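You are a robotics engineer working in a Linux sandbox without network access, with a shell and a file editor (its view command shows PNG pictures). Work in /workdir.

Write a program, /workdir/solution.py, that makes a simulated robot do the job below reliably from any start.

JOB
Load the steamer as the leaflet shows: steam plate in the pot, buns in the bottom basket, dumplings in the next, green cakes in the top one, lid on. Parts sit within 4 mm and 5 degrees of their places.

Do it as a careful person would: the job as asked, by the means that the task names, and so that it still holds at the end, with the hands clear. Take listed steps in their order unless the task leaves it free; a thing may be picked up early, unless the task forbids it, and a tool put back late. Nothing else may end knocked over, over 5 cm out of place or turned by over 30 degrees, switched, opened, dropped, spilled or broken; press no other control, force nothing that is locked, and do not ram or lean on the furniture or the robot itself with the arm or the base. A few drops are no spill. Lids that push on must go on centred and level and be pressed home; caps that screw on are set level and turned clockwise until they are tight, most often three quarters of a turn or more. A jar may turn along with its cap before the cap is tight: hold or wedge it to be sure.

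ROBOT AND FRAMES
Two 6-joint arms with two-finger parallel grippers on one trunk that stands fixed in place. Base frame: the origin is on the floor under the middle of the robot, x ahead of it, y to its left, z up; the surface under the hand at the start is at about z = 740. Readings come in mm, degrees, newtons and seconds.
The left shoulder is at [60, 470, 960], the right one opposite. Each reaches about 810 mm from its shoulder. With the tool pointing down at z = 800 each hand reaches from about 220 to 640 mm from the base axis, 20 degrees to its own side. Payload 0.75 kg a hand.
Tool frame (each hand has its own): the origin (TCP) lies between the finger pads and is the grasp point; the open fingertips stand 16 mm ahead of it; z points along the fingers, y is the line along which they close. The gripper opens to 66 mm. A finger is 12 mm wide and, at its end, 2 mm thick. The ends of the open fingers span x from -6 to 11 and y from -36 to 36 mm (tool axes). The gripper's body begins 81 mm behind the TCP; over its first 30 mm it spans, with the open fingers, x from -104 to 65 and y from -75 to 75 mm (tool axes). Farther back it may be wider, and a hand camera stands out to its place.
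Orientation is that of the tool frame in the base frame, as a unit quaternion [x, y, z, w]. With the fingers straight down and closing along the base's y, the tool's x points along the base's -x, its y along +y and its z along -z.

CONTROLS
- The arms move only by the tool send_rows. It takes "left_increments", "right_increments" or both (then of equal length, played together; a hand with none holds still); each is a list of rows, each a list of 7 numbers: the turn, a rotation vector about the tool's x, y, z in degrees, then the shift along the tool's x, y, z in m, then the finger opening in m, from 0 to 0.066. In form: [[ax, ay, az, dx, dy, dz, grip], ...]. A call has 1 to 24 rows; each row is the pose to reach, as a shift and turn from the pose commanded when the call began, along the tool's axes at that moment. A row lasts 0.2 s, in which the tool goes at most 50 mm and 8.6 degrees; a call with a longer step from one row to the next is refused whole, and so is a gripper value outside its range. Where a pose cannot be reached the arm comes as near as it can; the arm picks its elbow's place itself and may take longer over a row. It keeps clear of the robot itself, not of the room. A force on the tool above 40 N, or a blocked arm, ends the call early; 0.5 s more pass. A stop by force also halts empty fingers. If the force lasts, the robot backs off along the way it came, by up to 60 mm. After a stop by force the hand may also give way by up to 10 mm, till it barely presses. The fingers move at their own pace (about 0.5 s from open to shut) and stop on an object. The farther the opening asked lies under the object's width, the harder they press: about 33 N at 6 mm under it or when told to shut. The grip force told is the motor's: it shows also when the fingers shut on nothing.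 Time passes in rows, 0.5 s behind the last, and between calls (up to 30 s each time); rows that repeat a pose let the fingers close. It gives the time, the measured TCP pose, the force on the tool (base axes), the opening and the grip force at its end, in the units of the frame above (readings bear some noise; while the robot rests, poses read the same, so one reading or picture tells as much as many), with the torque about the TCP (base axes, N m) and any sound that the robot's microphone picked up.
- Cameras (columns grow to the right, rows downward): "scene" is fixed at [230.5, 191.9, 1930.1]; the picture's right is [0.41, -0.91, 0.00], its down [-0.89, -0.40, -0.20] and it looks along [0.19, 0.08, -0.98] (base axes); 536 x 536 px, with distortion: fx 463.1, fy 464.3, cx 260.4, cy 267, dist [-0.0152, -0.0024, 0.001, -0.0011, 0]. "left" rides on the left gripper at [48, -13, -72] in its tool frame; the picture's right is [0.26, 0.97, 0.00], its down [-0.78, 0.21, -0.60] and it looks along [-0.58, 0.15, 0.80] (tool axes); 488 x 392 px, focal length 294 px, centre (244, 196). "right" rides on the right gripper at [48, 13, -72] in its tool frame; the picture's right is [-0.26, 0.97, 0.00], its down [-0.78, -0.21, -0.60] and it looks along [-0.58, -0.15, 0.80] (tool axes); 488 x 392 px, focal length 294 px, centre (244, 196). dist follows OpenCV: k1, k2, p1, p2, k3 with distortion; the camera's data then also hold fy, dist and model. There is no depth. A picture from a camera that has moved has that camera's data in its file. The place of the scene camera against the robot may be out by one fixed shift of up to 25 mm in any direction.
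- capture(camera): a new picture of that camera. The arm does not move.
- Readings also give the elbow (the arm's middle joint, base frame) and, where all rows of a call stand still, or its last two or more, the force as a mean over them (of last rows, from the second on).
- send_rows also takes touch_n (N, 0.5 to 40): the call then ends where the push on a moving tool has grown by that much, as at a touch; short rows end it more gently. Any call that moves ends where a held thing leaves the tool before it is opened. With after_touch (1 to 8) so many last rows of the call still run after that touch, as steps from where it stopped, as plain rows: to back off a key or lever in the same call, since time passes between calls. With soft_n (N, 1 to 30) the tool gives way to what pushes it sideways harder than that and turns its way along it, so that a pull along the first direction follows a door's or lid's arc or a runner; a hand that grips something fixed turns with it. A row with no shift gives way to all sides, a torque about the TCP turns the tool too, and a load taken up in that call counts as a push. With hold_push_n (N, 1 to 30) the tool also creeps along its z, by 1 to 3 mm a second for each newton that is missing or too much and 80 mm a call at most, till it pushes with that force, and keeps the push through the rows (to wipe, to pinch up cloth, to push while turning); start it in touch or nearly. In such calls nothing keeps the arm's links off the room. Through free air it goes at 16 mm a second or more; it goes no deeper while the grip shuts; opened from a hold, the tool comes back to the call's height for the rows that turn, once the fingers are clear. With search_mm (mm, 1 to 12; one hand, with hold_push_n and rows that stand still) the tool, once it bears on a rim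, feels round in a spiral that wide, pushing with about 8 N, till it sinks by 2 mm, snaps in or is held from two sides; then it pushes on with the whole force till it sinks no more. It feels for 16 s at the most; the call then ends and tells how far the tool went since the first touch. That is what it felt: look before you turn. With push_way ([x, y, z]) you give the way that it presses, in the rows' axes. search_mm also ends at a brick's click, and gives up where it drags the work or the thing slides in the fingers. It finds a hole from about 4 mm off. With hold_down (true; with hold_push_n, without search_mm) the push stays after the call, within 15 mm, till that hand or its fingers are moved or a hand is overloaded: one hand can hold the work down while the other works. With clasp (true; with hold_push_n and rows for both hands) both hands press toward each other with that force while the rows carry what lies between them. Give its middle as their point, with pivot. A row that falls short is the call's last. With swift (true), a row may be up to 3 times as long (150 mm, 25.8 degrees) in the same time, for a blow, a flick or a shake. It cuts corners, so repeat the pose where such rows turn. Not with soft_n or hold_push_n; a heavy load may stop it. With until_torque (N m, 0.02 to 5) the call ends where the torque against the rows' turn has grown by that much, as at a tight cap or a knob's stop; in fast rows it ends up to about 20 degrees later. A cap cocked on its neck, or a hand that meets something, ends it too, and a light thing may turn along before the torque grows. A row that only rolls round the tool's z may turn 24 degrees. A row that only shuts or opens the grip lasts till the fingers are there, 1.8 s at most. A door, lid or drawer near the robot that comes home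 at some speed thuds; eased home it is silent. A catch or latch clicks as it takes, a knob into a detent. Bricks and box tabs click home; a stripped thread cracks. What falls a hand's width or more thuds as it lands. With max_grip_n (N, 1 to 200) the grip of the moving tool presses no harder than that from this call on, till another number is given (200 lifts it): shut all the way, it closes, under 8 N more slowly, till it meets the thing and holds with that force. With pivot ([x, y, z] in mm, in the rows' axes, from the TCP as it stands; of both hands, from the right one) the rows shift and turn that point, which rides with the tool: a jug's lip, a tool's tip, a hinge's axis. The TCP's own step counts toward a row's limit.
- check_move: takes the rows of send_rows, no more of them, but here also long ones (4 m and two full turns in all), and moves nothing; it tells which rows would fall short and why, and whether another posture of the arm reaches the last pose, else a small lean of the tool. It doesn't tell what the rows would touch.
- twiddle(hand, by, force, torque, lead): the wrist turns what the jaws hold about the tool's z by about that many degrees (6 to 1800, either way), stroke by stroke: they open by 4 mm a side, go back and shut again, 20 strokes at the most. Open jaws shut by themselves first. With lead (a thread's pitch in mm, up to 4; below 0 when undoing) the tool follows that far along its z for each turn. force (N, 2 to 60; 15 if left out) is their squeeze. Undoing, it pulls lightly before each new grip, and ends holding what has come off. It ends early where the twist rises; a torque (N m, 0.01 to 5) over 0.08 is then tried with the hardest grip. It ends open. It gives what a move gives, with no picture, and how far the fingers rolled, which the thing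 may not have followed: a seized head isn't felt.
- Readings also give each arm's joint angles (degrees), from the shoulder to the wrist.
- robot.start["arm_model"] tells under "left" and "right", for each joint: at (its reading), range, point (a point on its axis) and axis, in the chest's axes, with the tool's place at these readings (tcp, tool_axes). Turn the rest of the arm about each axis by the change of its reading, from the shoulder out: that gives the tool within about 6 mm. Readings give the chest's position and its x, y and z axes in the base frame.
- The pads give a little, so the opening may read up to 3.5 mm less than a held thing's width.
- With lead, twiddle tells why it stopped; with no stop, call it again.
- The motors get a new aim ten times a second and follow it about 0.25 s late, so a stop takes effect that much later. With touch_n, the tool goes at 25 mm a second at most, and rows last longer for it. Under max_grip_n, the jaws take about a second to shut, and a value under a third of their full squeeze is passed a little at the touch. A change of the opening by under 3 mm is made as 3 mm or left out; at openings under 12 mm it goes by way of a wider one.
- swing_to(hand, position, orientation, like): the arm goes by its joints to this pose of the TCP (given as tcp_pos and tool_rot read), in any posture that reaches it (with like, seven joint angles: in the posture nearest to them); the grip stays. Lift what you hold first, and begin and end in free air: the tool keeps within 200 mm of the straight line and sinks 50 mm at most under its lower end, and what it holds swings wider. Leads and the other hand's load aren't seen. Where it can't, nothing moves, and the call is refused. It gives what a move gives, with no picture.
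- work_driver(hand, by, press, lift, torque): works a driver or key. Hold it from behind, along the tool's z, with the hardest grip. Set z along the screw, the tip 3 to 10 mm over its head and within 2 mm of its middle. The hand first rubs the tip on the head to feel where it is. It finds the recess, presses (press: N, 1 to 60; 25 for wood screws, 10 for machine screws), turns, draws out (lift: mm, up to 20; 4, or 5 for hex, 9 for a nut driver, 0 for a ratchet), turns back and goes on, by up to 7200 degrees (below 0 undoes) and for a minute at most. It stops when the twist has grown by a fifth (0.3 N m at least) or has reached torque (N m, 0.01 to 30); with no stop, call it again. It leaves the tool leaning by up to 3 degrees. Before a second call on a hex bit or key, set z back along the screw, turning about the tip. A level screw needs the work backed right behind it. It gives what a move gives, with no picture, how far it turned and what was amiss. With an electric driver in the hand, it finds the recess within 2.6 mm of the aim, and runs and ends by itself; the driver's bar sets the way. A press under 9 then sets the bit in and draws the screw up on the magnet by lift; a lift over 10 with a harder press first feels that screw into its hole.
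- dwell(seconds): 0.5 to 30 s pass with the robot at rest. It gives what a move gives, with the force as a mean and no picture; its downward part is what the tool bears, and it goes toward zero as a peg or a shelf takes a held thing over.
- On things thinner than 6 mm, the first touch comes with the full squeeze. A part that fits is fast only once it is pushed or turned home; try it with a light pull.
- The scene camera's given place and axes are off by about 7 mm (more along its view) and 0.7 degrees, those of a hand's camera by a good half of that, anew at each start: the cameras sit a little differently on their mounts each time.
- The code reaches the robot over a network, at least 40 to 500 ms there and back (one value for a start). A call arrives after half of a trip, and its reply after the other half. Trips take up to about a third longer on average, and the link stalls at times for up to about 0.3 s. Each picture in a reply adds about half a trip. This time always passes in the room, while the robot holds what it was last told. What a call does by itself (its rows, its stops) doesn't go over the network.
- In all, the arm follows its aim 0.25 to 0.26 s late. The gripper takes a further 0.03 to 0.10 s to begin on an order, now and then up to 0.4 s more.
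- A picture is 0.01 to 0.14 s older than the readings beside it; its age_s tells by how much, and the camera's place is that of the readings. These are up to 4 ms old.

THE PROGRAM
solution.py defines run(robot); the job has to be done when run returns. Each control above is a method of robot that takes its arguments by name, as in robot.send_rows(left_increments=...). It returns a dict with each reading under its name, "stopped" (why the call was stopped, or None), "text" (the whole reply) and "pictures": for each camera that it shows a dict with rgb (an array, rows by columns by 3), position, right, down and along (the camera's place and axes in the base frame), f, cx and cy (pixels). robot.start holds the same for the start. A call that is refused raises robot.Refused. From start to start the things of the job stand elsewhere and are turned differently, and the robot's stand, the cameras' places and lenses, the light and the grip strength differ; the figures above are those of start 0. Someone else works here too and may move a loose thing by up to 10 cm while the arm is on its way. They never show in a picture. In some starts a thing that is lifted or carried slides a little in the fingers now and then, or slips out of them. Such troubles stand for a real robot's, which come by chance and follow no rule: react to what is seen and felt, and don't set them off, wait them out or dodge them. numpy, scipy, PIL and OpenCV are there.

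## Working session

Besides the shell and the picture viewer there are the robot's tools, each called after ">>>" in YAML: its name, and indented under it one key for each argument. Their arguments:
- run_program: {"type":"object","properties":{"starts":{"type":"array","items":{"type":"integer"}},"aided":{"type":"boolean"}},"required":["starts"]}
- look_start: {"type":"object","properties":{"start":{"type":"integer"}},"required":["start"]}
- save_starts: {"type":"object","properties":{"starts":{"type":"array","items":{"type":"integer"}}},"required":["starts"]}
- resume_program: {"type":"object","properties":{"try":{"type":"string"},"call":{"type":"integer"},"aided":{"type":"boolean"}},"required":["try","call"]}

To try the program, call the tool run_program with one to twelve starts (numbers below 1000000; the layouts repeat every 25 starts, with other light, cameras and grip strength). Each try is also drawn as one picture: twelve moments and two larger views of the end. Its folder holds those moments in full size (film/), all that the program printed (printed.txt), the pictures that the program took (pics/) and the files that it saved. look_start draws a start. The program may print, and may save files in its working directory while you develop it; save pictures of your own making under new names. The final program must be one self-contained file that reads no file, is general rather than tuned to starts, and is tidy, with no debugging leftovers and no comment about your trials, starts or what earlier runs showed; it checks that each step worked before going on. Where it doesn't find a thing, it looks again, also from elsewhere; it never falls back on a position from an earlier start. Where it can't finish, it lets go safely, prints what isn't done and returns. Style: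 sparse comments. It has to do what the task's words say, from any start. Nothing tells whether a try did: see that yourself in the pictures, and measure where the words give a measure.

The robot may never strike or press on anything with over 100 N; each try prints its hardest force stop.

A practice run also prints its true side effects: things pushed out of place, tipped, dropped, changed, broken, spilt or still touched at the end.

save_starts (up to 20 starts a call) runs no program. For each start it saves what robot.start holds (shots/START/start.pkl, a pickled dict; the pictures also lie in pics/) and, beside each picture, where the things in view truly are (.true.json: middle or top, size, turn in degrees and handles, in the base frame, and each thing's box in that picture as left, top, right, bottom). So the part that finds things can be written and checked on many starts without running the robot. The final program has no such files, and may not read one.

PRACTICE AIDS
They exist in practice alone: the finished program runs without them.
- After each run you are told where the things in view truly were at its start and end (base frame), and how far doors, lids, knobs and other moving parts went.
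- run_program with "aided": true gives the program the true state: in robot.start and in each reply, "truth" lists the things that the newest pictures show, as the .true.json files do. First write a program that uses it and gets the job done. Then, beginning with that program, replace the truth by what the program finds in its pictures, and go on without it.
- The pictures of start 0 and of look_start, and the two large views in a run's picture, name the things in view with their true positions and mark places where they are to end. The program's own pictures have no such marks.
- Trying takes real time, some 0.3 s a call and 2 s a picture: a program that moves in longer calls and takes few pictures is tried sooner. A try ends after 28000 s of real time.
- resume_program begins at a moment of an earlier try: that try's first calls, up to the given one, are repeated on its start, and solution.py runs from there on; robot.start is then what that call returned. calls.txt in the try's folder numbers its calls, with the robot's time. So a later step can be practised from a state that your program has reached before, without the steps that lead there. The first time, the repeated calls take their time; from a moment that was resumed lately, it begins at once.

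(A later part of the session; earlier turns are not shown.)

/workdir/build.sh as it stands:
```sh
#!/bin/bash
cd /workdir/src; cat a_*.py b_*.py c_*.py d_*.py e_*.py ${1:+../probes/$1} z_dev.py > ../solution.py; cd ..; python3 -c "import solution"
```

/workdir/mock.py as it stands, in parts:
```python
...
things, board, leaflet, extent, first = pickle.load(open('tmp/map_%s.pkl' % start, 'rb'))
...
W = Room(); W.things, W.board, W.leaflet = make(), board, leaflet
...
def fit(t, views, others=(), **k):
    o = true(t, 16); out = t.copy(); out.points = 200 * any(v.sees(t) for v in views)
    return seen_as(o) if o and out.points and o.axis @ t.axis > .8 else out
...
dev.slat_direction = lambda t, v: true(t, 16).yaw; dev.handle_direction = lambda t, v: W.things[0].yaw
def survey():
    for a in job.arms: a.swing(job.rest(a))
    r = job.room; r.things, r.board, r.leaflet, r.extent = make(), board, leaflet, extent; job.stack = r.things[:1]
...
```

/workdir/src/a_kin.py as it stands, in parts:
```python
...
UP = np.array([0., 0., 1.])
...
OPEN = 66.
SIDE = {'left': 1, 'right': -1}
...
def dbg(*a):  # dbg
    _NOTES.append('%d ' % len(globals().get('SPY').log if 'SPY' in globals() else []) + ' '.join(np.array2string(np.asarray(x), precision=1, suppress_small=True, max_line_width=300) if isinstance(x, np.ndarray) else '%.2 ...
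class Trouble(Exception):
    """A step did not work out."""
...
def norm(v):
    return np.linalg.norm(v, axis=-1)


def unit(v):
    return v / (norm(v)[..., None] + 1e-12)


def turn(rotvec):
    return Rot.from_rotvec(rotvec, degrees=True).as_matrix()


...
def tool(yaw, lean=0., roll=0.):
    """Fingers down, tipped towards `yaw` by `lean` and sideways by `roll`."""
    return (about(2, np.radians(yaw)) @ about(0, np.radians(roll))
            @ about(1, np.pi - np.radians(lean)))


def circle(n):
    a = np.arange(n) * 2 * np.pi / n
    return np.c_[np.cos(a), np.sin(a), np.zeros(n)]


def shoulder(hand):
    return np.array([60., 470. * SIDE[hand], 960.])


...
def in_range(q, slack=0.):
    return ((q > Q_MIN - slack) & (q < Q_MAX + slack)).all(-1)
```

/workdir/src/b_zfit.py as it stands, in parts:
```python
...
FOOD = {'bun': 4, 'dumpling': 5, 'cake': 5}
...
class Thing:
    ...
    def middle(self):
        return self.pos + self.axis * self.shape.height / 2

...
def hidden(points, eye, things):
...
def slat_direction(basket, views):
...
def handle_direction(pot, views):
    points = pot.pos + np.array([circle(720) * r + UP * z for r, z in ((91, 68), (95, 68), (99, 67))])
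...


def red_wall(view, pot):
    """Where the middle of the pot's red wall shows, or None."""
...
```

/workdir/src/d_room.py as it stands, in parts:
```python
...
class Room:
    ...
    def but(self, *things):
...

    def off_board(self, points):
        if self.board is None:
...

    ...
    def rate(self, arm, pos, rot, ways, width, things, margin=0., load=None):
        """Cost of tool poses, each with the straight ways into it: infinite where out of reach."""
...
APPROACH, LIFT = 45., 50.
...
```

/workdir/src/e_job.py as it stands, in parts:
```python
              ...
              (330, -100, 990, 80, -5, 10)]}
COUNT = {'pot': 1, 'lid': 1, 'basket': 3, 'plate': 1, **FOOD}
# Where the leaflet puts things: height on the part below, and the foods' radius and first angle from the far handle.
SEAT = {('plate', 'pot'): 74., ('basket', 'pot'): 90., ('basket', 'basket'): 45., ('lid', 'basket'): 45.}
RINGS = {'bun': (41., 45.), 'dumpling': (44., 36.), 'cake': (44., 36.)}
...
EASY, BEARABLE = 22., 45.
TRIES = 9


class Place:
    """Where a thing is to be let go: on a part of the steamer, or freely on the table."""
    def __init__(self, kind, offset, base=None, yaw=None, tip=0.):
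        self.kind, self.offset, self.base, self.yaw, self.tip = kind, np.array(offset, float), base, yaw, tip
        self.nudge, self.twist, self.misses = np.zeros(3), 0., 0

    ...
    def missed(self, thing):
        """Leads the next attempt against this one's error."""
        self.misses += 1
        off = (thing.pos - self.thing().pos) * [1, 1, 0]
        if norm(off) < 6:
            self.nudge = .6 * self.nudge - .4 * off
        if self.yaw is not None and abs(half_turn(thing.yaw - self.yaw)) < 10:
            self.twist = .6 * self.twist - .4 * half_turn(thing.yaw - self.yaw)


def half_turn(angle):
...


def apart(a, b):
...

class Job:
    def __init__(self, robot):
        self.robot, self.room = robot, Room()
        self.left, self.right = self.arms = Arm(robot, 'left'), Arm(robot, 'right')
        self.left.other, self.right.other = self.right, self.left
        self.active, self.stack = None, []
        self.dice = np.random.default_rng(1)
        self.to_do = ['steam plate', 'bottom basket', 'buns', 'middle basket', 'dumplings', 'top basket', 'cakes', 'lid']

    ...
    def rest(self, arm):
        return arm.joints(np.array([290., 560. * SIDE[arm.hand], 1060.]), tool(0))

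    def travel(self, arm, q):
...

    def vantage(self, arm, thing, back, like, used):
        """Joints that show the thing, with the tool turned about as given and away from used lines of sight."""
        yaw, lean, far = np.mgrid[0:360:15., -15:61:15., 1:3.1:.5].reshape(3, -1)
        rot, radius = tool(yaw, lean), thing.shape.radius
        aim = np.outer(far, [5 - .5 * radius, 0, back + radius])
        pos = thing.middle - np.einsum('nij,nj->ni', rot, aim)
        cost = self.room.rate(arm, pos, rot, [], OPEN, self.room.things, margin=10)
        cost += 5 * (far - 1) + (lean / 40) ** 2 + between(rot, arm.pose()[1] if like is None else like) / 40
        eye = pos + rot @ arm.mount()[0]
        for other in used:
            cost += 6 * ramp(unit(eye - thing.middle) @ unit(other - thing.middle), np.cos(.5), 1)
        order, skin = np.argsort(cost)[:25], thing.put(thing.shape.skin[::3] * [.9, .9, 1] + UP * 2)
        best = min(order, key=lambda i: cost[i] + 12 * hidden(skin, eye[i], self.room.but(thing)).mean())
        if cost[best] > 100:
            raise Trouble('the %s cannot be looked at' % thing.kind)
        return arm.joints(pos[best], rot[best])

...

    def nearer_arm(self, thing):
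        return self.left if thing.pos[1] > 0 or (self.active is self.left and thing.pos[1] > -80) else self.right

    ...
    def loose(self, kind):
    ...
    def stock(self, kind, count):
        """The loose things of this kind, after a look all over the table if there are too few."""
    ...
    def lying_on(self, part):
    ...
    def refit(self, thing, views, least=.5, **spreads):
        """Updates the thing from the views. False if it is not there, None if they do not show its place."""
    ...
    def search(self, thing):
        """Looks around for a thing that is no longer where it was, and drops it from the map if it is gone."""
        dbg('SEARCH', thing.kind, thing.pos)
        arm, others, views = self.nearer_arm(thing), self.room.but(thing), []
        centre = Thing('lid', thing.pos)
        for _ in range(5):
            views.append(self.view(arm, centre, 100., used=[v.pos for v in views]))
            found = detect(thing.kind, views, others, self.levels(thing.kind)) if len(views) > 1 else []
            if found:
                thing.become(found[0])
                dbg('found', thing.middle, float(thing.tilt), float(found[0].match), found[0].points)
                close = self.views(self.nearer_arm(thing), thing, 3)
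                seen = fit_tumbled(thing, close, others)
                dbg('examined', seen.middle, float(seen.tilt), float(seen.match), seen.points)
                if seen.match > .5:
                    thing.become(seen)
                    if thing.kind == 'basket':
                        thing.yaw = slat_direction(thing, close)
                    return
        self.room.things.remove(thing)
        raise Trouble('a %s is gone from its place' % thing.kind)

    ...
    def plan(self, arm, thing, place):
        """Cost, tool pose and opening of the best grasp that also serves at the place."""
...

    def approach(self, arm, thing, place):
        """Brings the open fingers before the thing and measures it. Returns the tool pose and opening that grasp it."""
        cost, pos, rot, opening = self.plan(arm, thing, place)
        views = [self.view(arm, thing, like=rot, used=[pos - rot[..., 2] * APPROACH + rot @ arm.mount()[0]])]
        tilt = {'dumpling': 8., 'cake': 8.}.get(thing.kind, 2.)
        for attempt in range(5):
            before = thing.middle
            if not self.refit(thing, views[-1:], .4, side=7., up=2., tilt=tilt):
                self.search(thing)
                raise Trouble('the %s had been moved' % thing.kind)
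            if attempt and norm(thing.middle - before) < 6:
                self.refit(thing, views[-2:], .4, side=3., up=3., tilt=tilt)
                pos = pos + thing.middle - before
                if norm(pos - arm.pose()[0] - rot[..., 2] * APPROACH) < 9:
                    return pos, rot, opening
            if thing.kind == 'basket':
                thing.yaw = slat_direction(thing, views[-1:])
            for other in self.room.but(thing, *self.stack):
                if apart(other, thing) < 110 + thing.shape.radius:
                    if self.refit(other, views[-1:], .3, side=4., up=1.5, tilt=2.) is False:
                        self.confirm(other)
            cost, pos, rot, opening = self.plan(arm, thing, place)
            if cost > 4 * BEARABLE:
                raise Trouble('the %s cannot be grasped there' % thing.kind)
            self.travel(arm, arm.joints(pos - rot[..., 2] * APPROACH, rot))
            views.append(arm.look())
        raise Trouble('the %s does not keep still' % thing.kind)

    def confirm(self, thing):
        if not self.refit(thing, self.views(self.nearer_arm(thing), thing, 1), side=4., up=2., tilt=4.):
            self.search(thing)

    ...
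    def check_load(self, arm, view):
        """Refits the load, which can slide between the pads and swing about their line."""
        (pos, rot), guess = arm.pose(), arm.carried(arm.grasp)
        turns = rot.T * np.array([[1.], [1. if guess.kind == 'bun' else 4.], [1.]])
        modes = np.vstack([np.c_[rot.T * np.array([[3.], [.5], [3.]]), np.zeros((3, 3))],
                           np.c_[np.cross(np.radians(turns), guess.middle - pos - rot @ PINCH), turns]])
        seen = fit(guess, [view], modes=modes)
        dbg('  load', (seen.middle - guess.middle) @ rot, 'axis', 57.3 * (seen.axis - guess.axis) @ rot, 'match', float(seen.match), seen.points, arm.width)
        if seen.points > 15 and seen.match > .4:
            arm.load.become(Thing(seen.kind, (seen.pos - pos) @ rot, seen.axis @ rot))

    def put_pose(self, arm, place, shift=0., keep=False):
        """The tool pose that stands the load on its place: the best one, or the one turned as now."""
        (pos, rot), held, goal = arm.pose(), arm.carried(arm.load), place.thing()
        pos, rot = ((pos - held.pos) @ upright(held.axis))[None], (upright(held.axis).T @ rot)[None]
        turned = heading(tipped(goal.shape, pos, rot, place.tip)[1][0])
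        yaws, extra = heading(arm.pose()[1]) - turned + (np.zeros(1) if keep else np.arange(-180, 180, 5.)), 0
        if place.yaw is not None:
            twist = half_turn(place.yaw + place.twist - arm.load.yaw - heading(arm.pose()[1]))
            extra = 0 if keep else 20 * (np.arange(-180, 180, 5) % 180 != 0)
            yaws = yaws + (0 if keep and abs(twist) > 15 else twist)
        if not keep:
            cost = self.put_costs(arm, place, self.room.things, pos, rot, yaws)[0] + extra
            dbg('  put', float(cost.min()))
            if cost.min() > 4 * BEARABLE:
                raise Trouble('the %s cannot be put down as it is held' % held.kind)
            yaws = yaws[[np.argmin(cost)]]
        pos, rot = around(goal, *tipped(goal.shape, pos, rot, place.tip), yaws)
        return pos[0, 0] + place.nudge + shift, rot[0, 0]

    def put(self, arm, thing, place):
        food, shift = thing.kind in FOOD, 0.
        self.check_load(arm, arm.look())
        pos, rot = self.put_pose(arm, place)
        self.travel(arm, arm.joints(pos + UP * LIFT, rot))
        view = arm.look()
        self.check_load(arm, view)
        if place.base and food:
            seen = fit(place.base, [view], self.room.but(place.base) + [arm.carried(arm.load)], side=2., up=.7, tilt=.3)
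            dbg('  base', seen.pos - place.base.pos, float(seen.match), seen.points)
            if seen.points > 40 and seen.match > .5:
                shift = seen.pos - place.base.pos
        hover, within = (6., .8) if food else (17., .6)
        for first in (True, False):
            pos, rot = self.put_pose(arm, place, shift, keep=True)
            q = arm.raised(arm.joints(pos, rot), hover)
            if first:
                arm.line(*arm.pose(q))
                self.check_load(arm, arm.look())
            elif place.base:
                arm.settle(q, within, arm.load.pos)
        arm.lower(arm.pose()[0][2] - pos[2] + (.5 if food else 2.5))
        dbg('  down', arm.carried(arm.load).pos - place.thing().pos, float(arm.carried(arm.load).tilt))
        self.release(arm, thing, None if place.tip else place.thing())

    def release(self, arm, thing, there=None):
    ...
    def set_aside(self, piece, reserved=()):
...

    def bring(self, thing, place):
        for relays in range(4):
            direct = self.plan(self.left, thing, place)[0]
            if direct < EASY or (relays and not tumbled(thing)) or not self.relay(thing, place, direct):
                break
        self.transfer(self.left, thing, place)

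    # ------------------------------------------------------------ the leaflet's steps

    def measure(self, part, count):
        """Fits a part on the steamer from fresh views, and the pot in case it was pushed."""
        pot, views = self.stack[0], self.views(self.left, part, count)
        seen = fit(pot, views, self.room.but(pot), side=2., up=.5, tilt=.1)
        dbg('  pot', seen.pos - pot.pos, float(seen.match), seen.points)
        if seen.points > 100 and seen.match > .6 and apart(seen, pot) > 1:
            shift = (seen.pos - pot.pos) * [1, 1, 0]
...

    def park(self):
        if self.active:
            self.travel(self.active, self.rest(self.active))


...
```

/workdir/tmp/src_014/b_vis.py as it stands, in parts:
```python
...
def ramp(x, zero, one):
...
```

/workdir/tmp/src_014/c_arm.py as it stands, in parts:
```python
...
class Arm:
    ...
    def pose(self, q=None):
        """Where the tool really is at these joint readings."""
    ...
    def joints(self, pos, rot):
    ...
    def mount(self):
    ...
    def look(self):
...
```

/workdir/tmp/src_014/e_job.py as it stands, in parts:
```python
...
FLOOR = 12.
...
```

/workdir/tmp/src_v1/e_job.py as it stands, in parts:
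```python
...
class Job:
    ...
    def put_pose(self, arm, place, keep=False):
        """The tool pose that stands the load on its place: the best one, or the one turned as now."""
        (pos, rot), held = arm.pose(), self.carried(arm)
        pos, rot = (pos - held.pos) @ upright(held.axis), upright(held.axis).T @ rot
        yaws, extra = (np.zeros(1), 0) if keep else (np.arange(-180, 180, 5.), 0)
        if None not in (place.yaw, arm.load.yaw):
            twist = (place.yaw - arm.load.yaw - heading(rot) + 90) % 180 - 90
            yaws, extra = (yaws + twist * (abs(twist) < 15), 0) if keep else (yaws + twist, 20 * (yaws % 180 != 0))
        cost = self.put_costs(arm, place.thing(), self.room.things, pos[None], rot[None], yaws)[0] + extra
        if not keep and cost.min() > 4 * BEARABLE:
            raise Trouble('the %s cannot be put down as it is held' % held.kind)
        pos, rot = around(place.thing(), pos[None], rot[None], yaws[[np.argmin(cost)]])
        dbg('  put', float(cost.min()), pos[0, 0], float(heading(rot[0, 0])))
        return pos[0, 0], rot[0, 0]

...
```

```bash
cd /workdir; python3 - <<'E'
J = 'src/e_job.py'
s = open(J).read()
def sub(old, new):
    global s
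    assert s.count(old) == 1, (s.count(old), old); s = s.replace(old, new)
def between(a, b, new):
    global s
    i = s.index(a); j = s.index(b, i); s = s[:i] + new + s[j:]

sub("COUNT = {", """# From its resting pose the right camera watches the pot.
REST = {'left': (290, 560, 1060, 0, 0), 'right': (400, -470, 1020, 90, 20)}
COUNT = {""")
sub("TRIES = 9\n", "TRIES = 9\n# A pot farther than this from the left shoulder is slid nearer, by at most so much.\nFAR, SLIDE = 585., 42.\n")
sub("self.nudge, self.twist, self.misses = np.zeros(3), 0., 0", "self.nudge, self.misses = np.zeros(3), 0")
sub("""        if self.yaw is not None and abs(half_turn(thing.yaw - self.yaw)) < 10:
            self.twist = .6 * self.twist - .4 * half_turn(thing.yaw - self.yaw)
""", "")
sub("place.yaw + place.twist - arm", "place.yaw - arm")
sub("        self.active, self.stack = None, []\n", "        self.active, self.stack, self.pot_known = None, [], False\n        self.wall = np.array([-14., -58., 40.])\n")
sub("return arm.joints(np.array([290., 560. * SIDE[arm.hand], 1060.]), tool(0))", "return arm.joints(np.array(REST[arm.hand][:3]), tool(*REST[arm.hand][3:]))")
between("    def vantage(", "    def nearer_arm", '''    def view(self, arm, thing, aim=None, like=None, used=(), towards=None):
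        """A picture with the thing at about `aim` in the tool's frame, and the tool turned about as given.

        It is taken away from the places used before, or from about the direction given.
        """
        yaw, lean, far = np.mgrid[0:360:15., -15:61:15., 1:3.1:.5].reshape(3, -1)
        rot, radius = tool(yaw, lean), thing.shape.radius
        pos = thing.middle - np.einsum('nij,nj->ni', rot, np.outer(far, aim or (5 - .5 * radius, 0, 70 + radius)))
        cost = self.room.rate(arm, pos, rot, [], OPEN, self.room.things, margin=10)
        cost += 5 * (far - 1) + (lean / 40) ** 2 + between(rot, arm.pose()[1] if like is None else like) / 40
        eye = pos + rot @ arm.mount()[0]
        for other in used:
            cost += 6 * ramp(unit(eye - thing.middle) @ unit(other - thing.middle), np.cos(.5), 1)
        if towards is not None:
            cost += 30 * norm(unit(eye - thing.middle) - towards)
        order, skin = np.argsort(cost)[:25], thing.put(thing.shape.skin[::3] * [.9, .9, 1] + UP * 2)
        best = min(order, key=lambda i: cost[i] + 12 * hidden(skin, eye[i], self.room.but(thing)).mean())
        if cost[best] > 120:
            raise Trouble('the %s cannot be looked at' % thing.kind)
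        self.travel(arm, arm.joints(pos[best], rot[best]))
        return arm.look()

    def views(self, arm, thing, count):
        views = []
        for _ in range(count):
            views.append(self.view(arm, thing, used=[v.pos for v in views]))
        return views

''')
sub("self.view(arm, centre, 100., used", "self.view(arm, centre, (-40, 0, 180), used")
between("    def approach(", "    def confirm(", '''    def approach(self, arm, thing, place):
        """Brings the open fingers before the thing and measures it. Returns the tool pose and opening that grasp it."""
        cost, pos, rot, opening = self.plan(arm, thing, place)
        views = [self.view(arm, thing, like=rot, used=[pos - rot[..., 2] * APPROACH + rot @ arm.mount()[0]])]
        tilt = {'dumpling': 8., 'cake': 8.}.get(thing.kind, 2.)
        for attempt in range(5):
            before = thing.middle
            if not (self.refit(thing, views, .4, side=4. if attempt else 7., up=3. if attempt else 2., tilt=tilt)
                    and fit(thing, views[-1:], self.room.but(thing), side=2., up=2., tilt=2.).match > .4):
                self.search(thing)
                raise Trouble('the %s had been moved' % thing.kind)
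            if thing.kind == 'basket':
                thing.yaw = slat_direction(thing, views)
            pos = pos + thing.middle - before
            if attempt and norm(pos - arm.pose()[0] - rot[..., 2] * APPROACH) < 9:
                return pos, rot, opening
            for other in self.room.but(thing, *self.stack):
                if apart(other, thing) < 110 + thing.shape.radius:
                    if self.refit(other, views[-1:], .3, side=4., up=1.5, tilt=2.) is False:
                        self.confirm(other)
            cost, pos, rot, opening = self.plan(arm, thing, place)
            if cost > 4 * BEARABLE:
                raise Trouble('the %s cannot be grasped there' % thing.kind)
            self.travel(arm, arm.joints(pos - rot[..., 2] * APPROACH, rot))
            views[1:] = [arm.look()]
        raise Trouble('the %s does not keep still' % thing.kind)

''')
sub("""        modes = np.vstack([np.c_[rot.T * np.array([[3.], [.5], [3.]]), np.zeros((3, 3))],
""", """        slides = np.array([[2.1, 0, 1.3], [0, .5, 0], [-.3, 0, .5]]) if guess.kind in FOOD else np.diag([3., .5, 3.])
        modes = np.vstack([np.c_[slides @ rot.T, np.zeros((3, 3))],
""")
sub("""        view = arm.look()
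        self.check_load(arm, view)
        if place.base and food:
""", """        if place.base:
            self.watch_pot()
        view = arm.look()
        self.check_load(arm, view)
        if place.base and food:
""")
sub("(.5 if food else 2.5))\n", "(1.5 if food else 2.5))\n")
sub("""        self.release(arm, thing, None if place.tip""", """        if arm.pose()[0][2] - pos[2] > 10:
            arm.line(pos + UP * LIFT, rot, 8.)
            self.pot_known &= not place.base
            raise Trouble('something is in the way of the %s' % thing.kind)
        self.release(arm, thing, None if place.tip""")
between("    # ------------------------------------------------------------ the leaflet's steps", "    def park(", '''    # ------------------------------------------------------------ the pot

    def shift_steamer(self, shift):
        pot = self.stack[0]
        for thing in [t for t in self.room.things if t is pot or (apart(t, pot) < 80 and t.pos[2] > pot.pos[2] + 50)]:
            thing.pos = thing.pos + shift

    def wall_seen(self):
        """Where the right camera sees the pot's wall, counted from the pot's mapped place."""
        spot = red_wall(self.right.look(), self.stack[0])
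        dbg('  wall', None if spot is None else spot - self.stack[0].pos - self.wall)
        return self.wall if spot is None else spot - self.stack[0].pos

    def watch_pot(self):
        shift = self.wall_seen() - self.wall
        if norm(shift) > 18:
            self.shift_steamer(shift)
            self.pot_known = False
            raise Trouble('the pot had been moved')

    def measure(self, top):
        """Fits the pot and the topmost part from the same views, taken around the near handle."""
        pot, self.pot_known = self.stack[0], False
        for _ in range(4):
            inward = shoulder('left') - pot.pos
            near = np.degrees(np.arctan2(inward[1], inward[0]))
            near += 0 if pot.yaw is None else np.clip(half_turn(pot.yaw - near), -40, 40)
            centre = Thing('lid', [*pot.pos[:2], (pot.middle[2] + top.middle[2]) / 2])
            views = [self.view(self.left, centre, (-110, 0, 165), towards=turn(UP * (near + angle)) @ [.55, 0, .84])
                     for angle in (-60, 0, 60)]
            seen = fit(pot, views, self.room.but(pot), side=7., up=1.5, tilt=.2)
            dbg('  pot', seen.pos, seen.pos - pot.pos, float(seen.match), seen.points, [np.round(v.pos - pot.pos).tolist() for v in views])
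            found = seen.points > 60 and seen.match > .5
            shift = seen.pos - pot.pos if found else self.wall_seen() - self.wall
            self.shift_steamer(shift)
            if found and norm(shift) < 12:
                break
        else:
            raise Trouble('the pot cannot be measured')
        pot.yaw, self.wall, self.pot_known = handle_direction(pot, views[1:2]), self.wall_seen(), True
        dbg('  handle', float(pot.yaw), [float(handle_direction(pot, [v])) for v in views])
        if top is not pot:
            if not self.refit(top, views, side=3., up=3., tilt=1.5):
                if top in self.stack:
                    raise Trouble('the %s is not where it was' % top.kind)
                self.search(top)
            elif top.kind == 'basket':
                top.yaw = slat_direction(top, views)

    def slide_pot(self):
        """Draws the empty pot towards the left arm, with the open fingers inside it."""
        arm, pot = self.left, self.stack[0]
        spots = pot.pos + np.vstack([circle(72) * SLIDE * k for k in (0, .5, .75, 1)])
        room = np.min([norm((spots - t.pos)[:, :2]) - t.shape.radius - 18 * (t.kind in FOOD) for t in self.room.but(pot)]
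                      + [self.room.off_board(spots) + 6], axis=0) - pot.shape.radius
        far = norm((spots - shoulder('left'))[:, :2]) + 3 * np.maximum(-room, 0)
        way = spots[np.argmin(far)] - pot.pos
        dbg('SLIDE', way, float(far[0]), float(far.min()))
        if far[0] < FAR or far.min() > far[0] - 15:
            return
        for lean in (12, 24, 36):
            rot = tool(np.degrees(np.arctan2(-way[1], -way[0])), lean)
            touch = pot.pos + unit(way) * (44 - lean / 3) + UP * 81 - rot[:, 2] * 16
            clear = touch - unit(way) * 14
            if in_range(arm.joints(np.array([clear + UP * LIFT, touch + way]), rot), -.1).all():
                self.travel(arm, arm.joints(clear + UP * LIFT, rot))
                self.watch_pot()
                arm.line(clear, rot)
                self.shift_steamer(way)
                try:
                    arm.line(touch + way, rot, 5.)
                    dbg('  slid', arm.pose()[0] - touch)
                finally:
                    self.pot_known = False
                    arm.line(arm.pose()[0] - unit(way) * 12, rot)
                    arm.line(arm.pose()[0] + UP * LIFT, rot)
                return self.measure(pot)

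    def find_pot(self):
        if not self.pot_known:
            self.measure(self.stack[-1])

    # ------------------------------------------------------------ the leaflet's steps

    def seated(self, part, place):
        self.measure(part)
        pot, slack = self.stack[0], min(place.misses, 3)
        off = max(apart(part, pot), apart(part, place.base))
        twist = 0 if place.yaw is None else abs(half_turn(part.yaw - pot.yaw))
        dbg('SEATED', part.kind, part.pos - place.thing().pos, 'pot', (part.pos - pot.pos)[:2], float(part.tilt), float(twist))
        return (off < 2.4 + .4 * slack and twist < 2.8 + .5 * slack
                and abs(part.pos[2] - place.thing().pos[2]) < 3 + .3 * slack and part.tilt < 1.5 + .3 * slack)

    def seat(self, kind, base):
        """Sets a part on the steamer, if need be again, till it is measured to sit in its place."""
        pot, part, place = self.stack[0], None, Place(kind, UP, base)
        for _ in range(TRIES):
            try:
                if not self.pot_known:
                    self.measure(part if part in self.room.things and apart(part, pot) < 40 else self.stack[-1])
                    if kind == 'plate' and not place.misses:
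                        self.slide_pot()
                to_axis = (pot.pos - base.pos) * [1, 1, 0]
                place.offset = UP * SEAT[kind, base.kind] + to_axis / max(norm(to_axis), 1)
                place.yaw = pot.yaw if kind == 'basket' else None
                if part not in self.room.things:
                    if not (self.stock(kind, 1) or self.stock(kind, 1)):
                        break
                    part = min(self.loose(kind), key=lambda t: apart(t, pot))
                for piece in self.lying_on(part):
                    self.set_aside(piece)
                self.bring(part, place)
                if self.seated(part, place):
                    self.room.things = self.room.but(*self.lying_on(base))
                    self.stack.append(part)
                    return part
                place.missed(part)
            except Trouble as trouble:
                print('trying again:', trouble)
        raise Trouble('the %s could not be seated' % kind)

    def inspect(self, basket):
        """Measures the basket and all that lies in it."""
        self.find_pot()
        views = self.views(self.left, basket, 2)
        seen = fit(basket, views, self.room.but(basket), side=2., up=1., tilt=.3)
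        dbg('  basket', seen.pos - basket.pos, float(seen.match), seen.points)
        self.pot_known = seen.match > .5 and apart(seen, basket) < 3.5
        if not self.pot_known:
            self.measure(basket)
            views = self.views(self.left, basket, 2)
            seen = fit(basket, views, self.room.but(basket), side=2., up=1., tilt=.3)
        for piece in self.lying_on(basket):
            piece.pos = piece.pos + seen.pos - basket.pos
            if self.refit(piece, views, .6, side=3., up=1.5, tilt=1. if piece.kind == 'bun' else 4.) is False:
                self.search(piece)
            else:
                piece.pos = piece.pos - seen.pos + basket.pos

    def next_move(self, basket, kind, places):
        """The piece to move next and its place in the basket, or None when all lie right."""
        pieces, inside = self.loose(kind), self.lying_on(basket)
        for piece in inside:
            place = min(places, key=lambda p: apart(p.thing(), piece))
            dbg('  lies', piece.kind, piece.pos - place.thing().pos, float(piece.tilt), place.misses)
            crowded = any(apart(place.thing(), other) < 1.9 * piece.shape.radius for other in inside if other is not piece)
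            if piece.kind != kind or (crowded and apart(place.thing(), piece) > 12):
                return piece, None
        for piece in sorted(inside, key=lambda t: -min(apart(p.thing(), t) for p in places)):
            place = min(places, key=lambda p: apart(p.thing(), piece))
            if (apart(place.thing(), piece) > 2.6 + .5 * place.misses or piece.tilt > 12
                    or piece.pos[2] - place.thing().pos[2] > 6):
                place.missed(piece)
                return piece, place
        for place in sorted(places, key=lambda p: -norm(p.thing().pos - shoulder('left'))):
            if all(apart(place.thing(), piece) > 12 for piece in inside):
                return min([t for t in pieces if t not in inside], key=lambda t: norm(t.pos - shoulder('left'))), place

    def fill(self, basket, kind):
        """Lays the food in its ring, the far places first."""
        pot, (radius, first) = self.stack[0], RINGS[kind]
        places, ahead = [Place(kind, UP, basket) for _ in range(FOOD[kind])], half_turn(pot.yaw)
        for attempt in range(2 * TRIES + len(places)):
            try:
                if attempt:
                    self.inspect(basket)
                yaw = ahead + (half_turn(pot.yaw - ahead) + half_turn(basket.yaw - ahead)) / 2 + first
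                for place, way in zip(places, circle(len(places)) @ turn(UP * yaw).T):
                    place.offset = way * radius + UP * FLOOR + (pot.pos - basket.pos) * [.5, .5, 0]
                if all(len(self.stock(kind, len(places))) < len(places) for _ in range(2)):
                    break
                move = self.next_move(basket, kind, places)
                if not move:
                    return
                self.bring(*move) if move[1] else self.set_aside(move[0])
            except Trouble as trouble:
                print('trying again:', trouble)
        raise Trouble('the %ss could not be laid in their places' % kind)

    def load(self):
        self.survey()
        base = self.stack[0]
        self.seat('plate', base)
        self.to_do.pop(0)
        for kind in FOOD:
            base = self.seat('basket', base)
            self.to_do.pop(0)
            self.fill(base, kind)
            self.to_do.pop(0)
        self.seat('lid', base)
        self.to_do.pop(0)

''')
sub('''    def find_pot(self):
        if not self.pot_known:
            self.measure(self.stack[-1])

''', '')
sub("        self.find_pot()\n", "        if not self.pot_known:\n            self.measure(basket)\n")
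open(J, 'w').write(s)

m = open('mock.py').read()
m = m.replace("def survey():", """dev.red_wall = lambda v, pot: W.things[0].pos + [-14, -58, 40]
_line = Arm.line
def line(arm, pos, rot, pace=12.):
    if pace == 5.: W.things[0].pos = job.stack[0].pos + [1, -1, 0]
    _line(arm, pos, rot, pace)
Arm.line = line
def survey():""")
open('mock.py', 'w').write(m)
E
./build.sh; (python3 mock.py 17 & python3 mock.py 10; wait) 2>&1 | tail -30; for s in 17 10; do grep -E 'SLIDE' tmp/mock_$s.txt; grep -E ' pot \[' tmp/mock_$s.txt | grep -v SEATED | cut -c1-200; echo "== $s: $(grep -E 'TRANSFER|  put ' tmp/mock_$s.txt | awk '/TRANSFER/{k=$4; z=$0} / put /{printf "%s:%d ", substr(k,1,3), $3}')"; grep -A1 TRANSFER tmp/mock_$s.txt | grep plan | awk '{printf "%s:%d ", substr($4,1,3), $10}'; echo; done
```

```text
10 left [] calls 686 transfers 29 worst puts [24.47, 29.04, 30.4] 86s
17 left [] calls 695 transfers 29 worst puts [21.62, 25.23, 29.38] 101s
0 SLIDE [-21.   36.4   0. ] 628.87 590.72
0   pot [568.2  99.5 739.7] [0. 0. 0.] 0.80 200 [[-54.0, 149.0, 308.0], [-121.0, 102.0, 308.0], [-158.0, -13.0, 308.0]]
0   pot [548.2 134.9 739.7] [ 1. -1.  0.] 0.80 200 [[-13.0, 158.0, 308.0], [-144.0, 67.0, 308.0], [-130.0, -91.0, 308.0]]
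0   pot [548.2 134.9 739.7] [0. 0. 0.] 0.80 200 [[-13.0, 158.0, 327.0], [-144.0, 67.0, 327.0], [-149.0, -54.0, 327.0]]
0   pot [548.2 134.9 739.7] [0. 0. 0.] 0.80 200 [[-13.0, 158.0, 342.0], [-144.0, 67.0, 342.0], [-149.0, -54.0, 342.0]]
0   pot [548.2 134.9 739.7] [0. 0. 0.] 0.80 200 [[-54.0, 149.0, 365.0], [-144.0, 67.0, 365.0], [-149.0, -54.0, 365.0]]
0   pot [548.2 134.9 739.7] [0. 0. 0.] 0.80 200 [[-54.0, 149.0, 387.0], [-144.0, 67.0, 387.0], [-158.0, -13.0, 387.0]]
0   pot [548.2 134.9 739.7] [0. 0. 0.] 0.80 200 [[-13.0, 214.0, 359.0], [-144.0, 67.0, 408.0], [-158.0, -13.0, 408.0]]
== 17: dum:0 dum:0 pla:0 pla:3 bas:0 bun:4 bun:10 bun:16 bun:19 bas:0 dum:1 dum:12 dum:12 dum:13 dum:0 dum:15 bas:0 cak:0 cak:4 cak:0 cak:14 cak:0 cak:21 cak:0 cak:29 cak:0 cak:25 lid:0 lid:0 
dum:1 dum:0 pla:5 pla:7 bas:1 bun:5 bun:3 bun:1 bun:2 bas:1 dum:3 dum:2 dum:3 dum:3 dum:0 dum:0 bas:1 cak:1 cak:3 cak:0 cak:3 cak:1 cak:3 cak:0 cak:4 cak:0 cak:1 lid:5 lid:6 
0 SLIDE [-24.1  34.4   0. ] 639.46 601.41
0   pot [609.4 142.8 741.7] [0. 0. 0.] 0.80 200 [[-13.0, 214.0, 259.0], [-144.0, 67.0, 308.0], [-158.0, -13.0, 308.0]]
0   pot [586.3 176.2 741.7] [ 1. -1.  0.] 0.80 200 [[-13.0, 158.0, 308.0], [-144.0, 67.0, 308.0], [-149.0, -54.0, 308.0]]
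0   pot [586.3 176.2 741.7] [0. 0. 0.] 0.80 200 [[-54.0, 149.0, 327.0], [-144.0, 67.0, 327.0], [-149.0, -54.0, 327.0]]
0   pot [586.3 176.2 741.7] [0. 0. 0.] 0.80 200 [[-54.0, 149.0, 342.0], [-144.0, 67.0, 342.0], [-149.0, -54.0, 342.0]]
0   pot [586.3 176.2 741.7] [0. 0. 0.] 0.80 200 [[-54.0, 149.0, 365.0], [-144.0, 67.0, 365.0], [-149.0, -54.0, 365.0]]
0   pot [586.3 176.2 741.7] [0. 0. 0.] 0.80 200 [[-13.0, 214.0, 338.0], [-144.0, 67.0, 387.0], [-158.0, -13.0, 387.0]]
0   pot [586.3 176.2 741.7] [0. 0. 0.] 0.80 200 [[-68.0, 203.0, 359.0], [-144.0, 67.0, 408.0], [-203.0, -68.0, 359.0]]
== 10: bun:0 dum:0 pla:0 pla:4 bas:0 bun:3 bun:12 bun:0 bun:20 bun:22 bas:0 dum:1 dum:11 dum:15 dum:13 dum:0 dum:16 bas:0 cak:5 cak:0 cak:15 cak:0 cak:29 cak:0 cak:30 cak:0 cak:24 lid:1 lid:0 
bun:1 dum:0 pla:5 pla:5 bas:1 bun:3 bun:3 bun:2 bun:1 bun:1 bas:1 dum:3 dum:3 dum:3 dum:3 dum:0 dum:1 bas:1 cak:4 cak:0 cak:3 cak:0 cak:4 cak:0 cak:4 cak:0 cak:1 lid:9 lid:6 
```

```bash
cd /workdir; python3 - <<'E'
J = 'src/e_job.py'
s = open(J).read()
s = s.replace("""                if not move:
                    return
""", """                if not move:
                    self.pot_known = False
                    return
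""")
open(J, 'w').write(s)
E
./build.sh; (timeout 500 python3 mock.py 1 1 .003 > tmp/m1.txt 2>&1 & timeout 500 python3 mock.py 6 2 .003 > tmp/m2.txt 2>&1; wait); cut -c1-150 tmp/m1.txt | tail -30;  cut -c1-150 tmp/m2.txt | tail -30
```

```text
   (slip bun -> [322. 208. 764.] tilt 0)
trying again: the bun slipped out of the fingers
   (slip bun -> [253. 121. 764.] tilt 180)
trying again: the bun slipped out of the fingers
   (slip cake -> [492. 182. 952.] tilt 90)
trying again: the cake slipped out of the fingers
   (slip cake -> [508. 203. 944.] tilt 180)
trying again: the left arm was stopped: the held thing left the tool
1 left [] calls 866 transfers 34 worst puts [14.99, 15.27, 16.41] 169s
   (slip bun -> [449. 133. 764.] tilt 180)
trying again: the bun slipped out of the fingers
   (slip dumpling -> [428. -14. 766.] tilt 90)
trying again: the dumpling slipped out of the fingers
   (slip dumpling -> [407.  25. 763.] tilt 0)
trying again: the dumpling slipped out of the fingers
   (slip dumpling -> [385. -42. 763.] tilt 0)
trying again: the dumpling slipped out of the fingers
   (slip cake -> [ 471. -173.  751.] tilt 180)
trying again: the cake slipped out of the fingers
6 left [] calls 951 transfers 36 worst puts [15.94, 20.84, 20.89] 143s
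```

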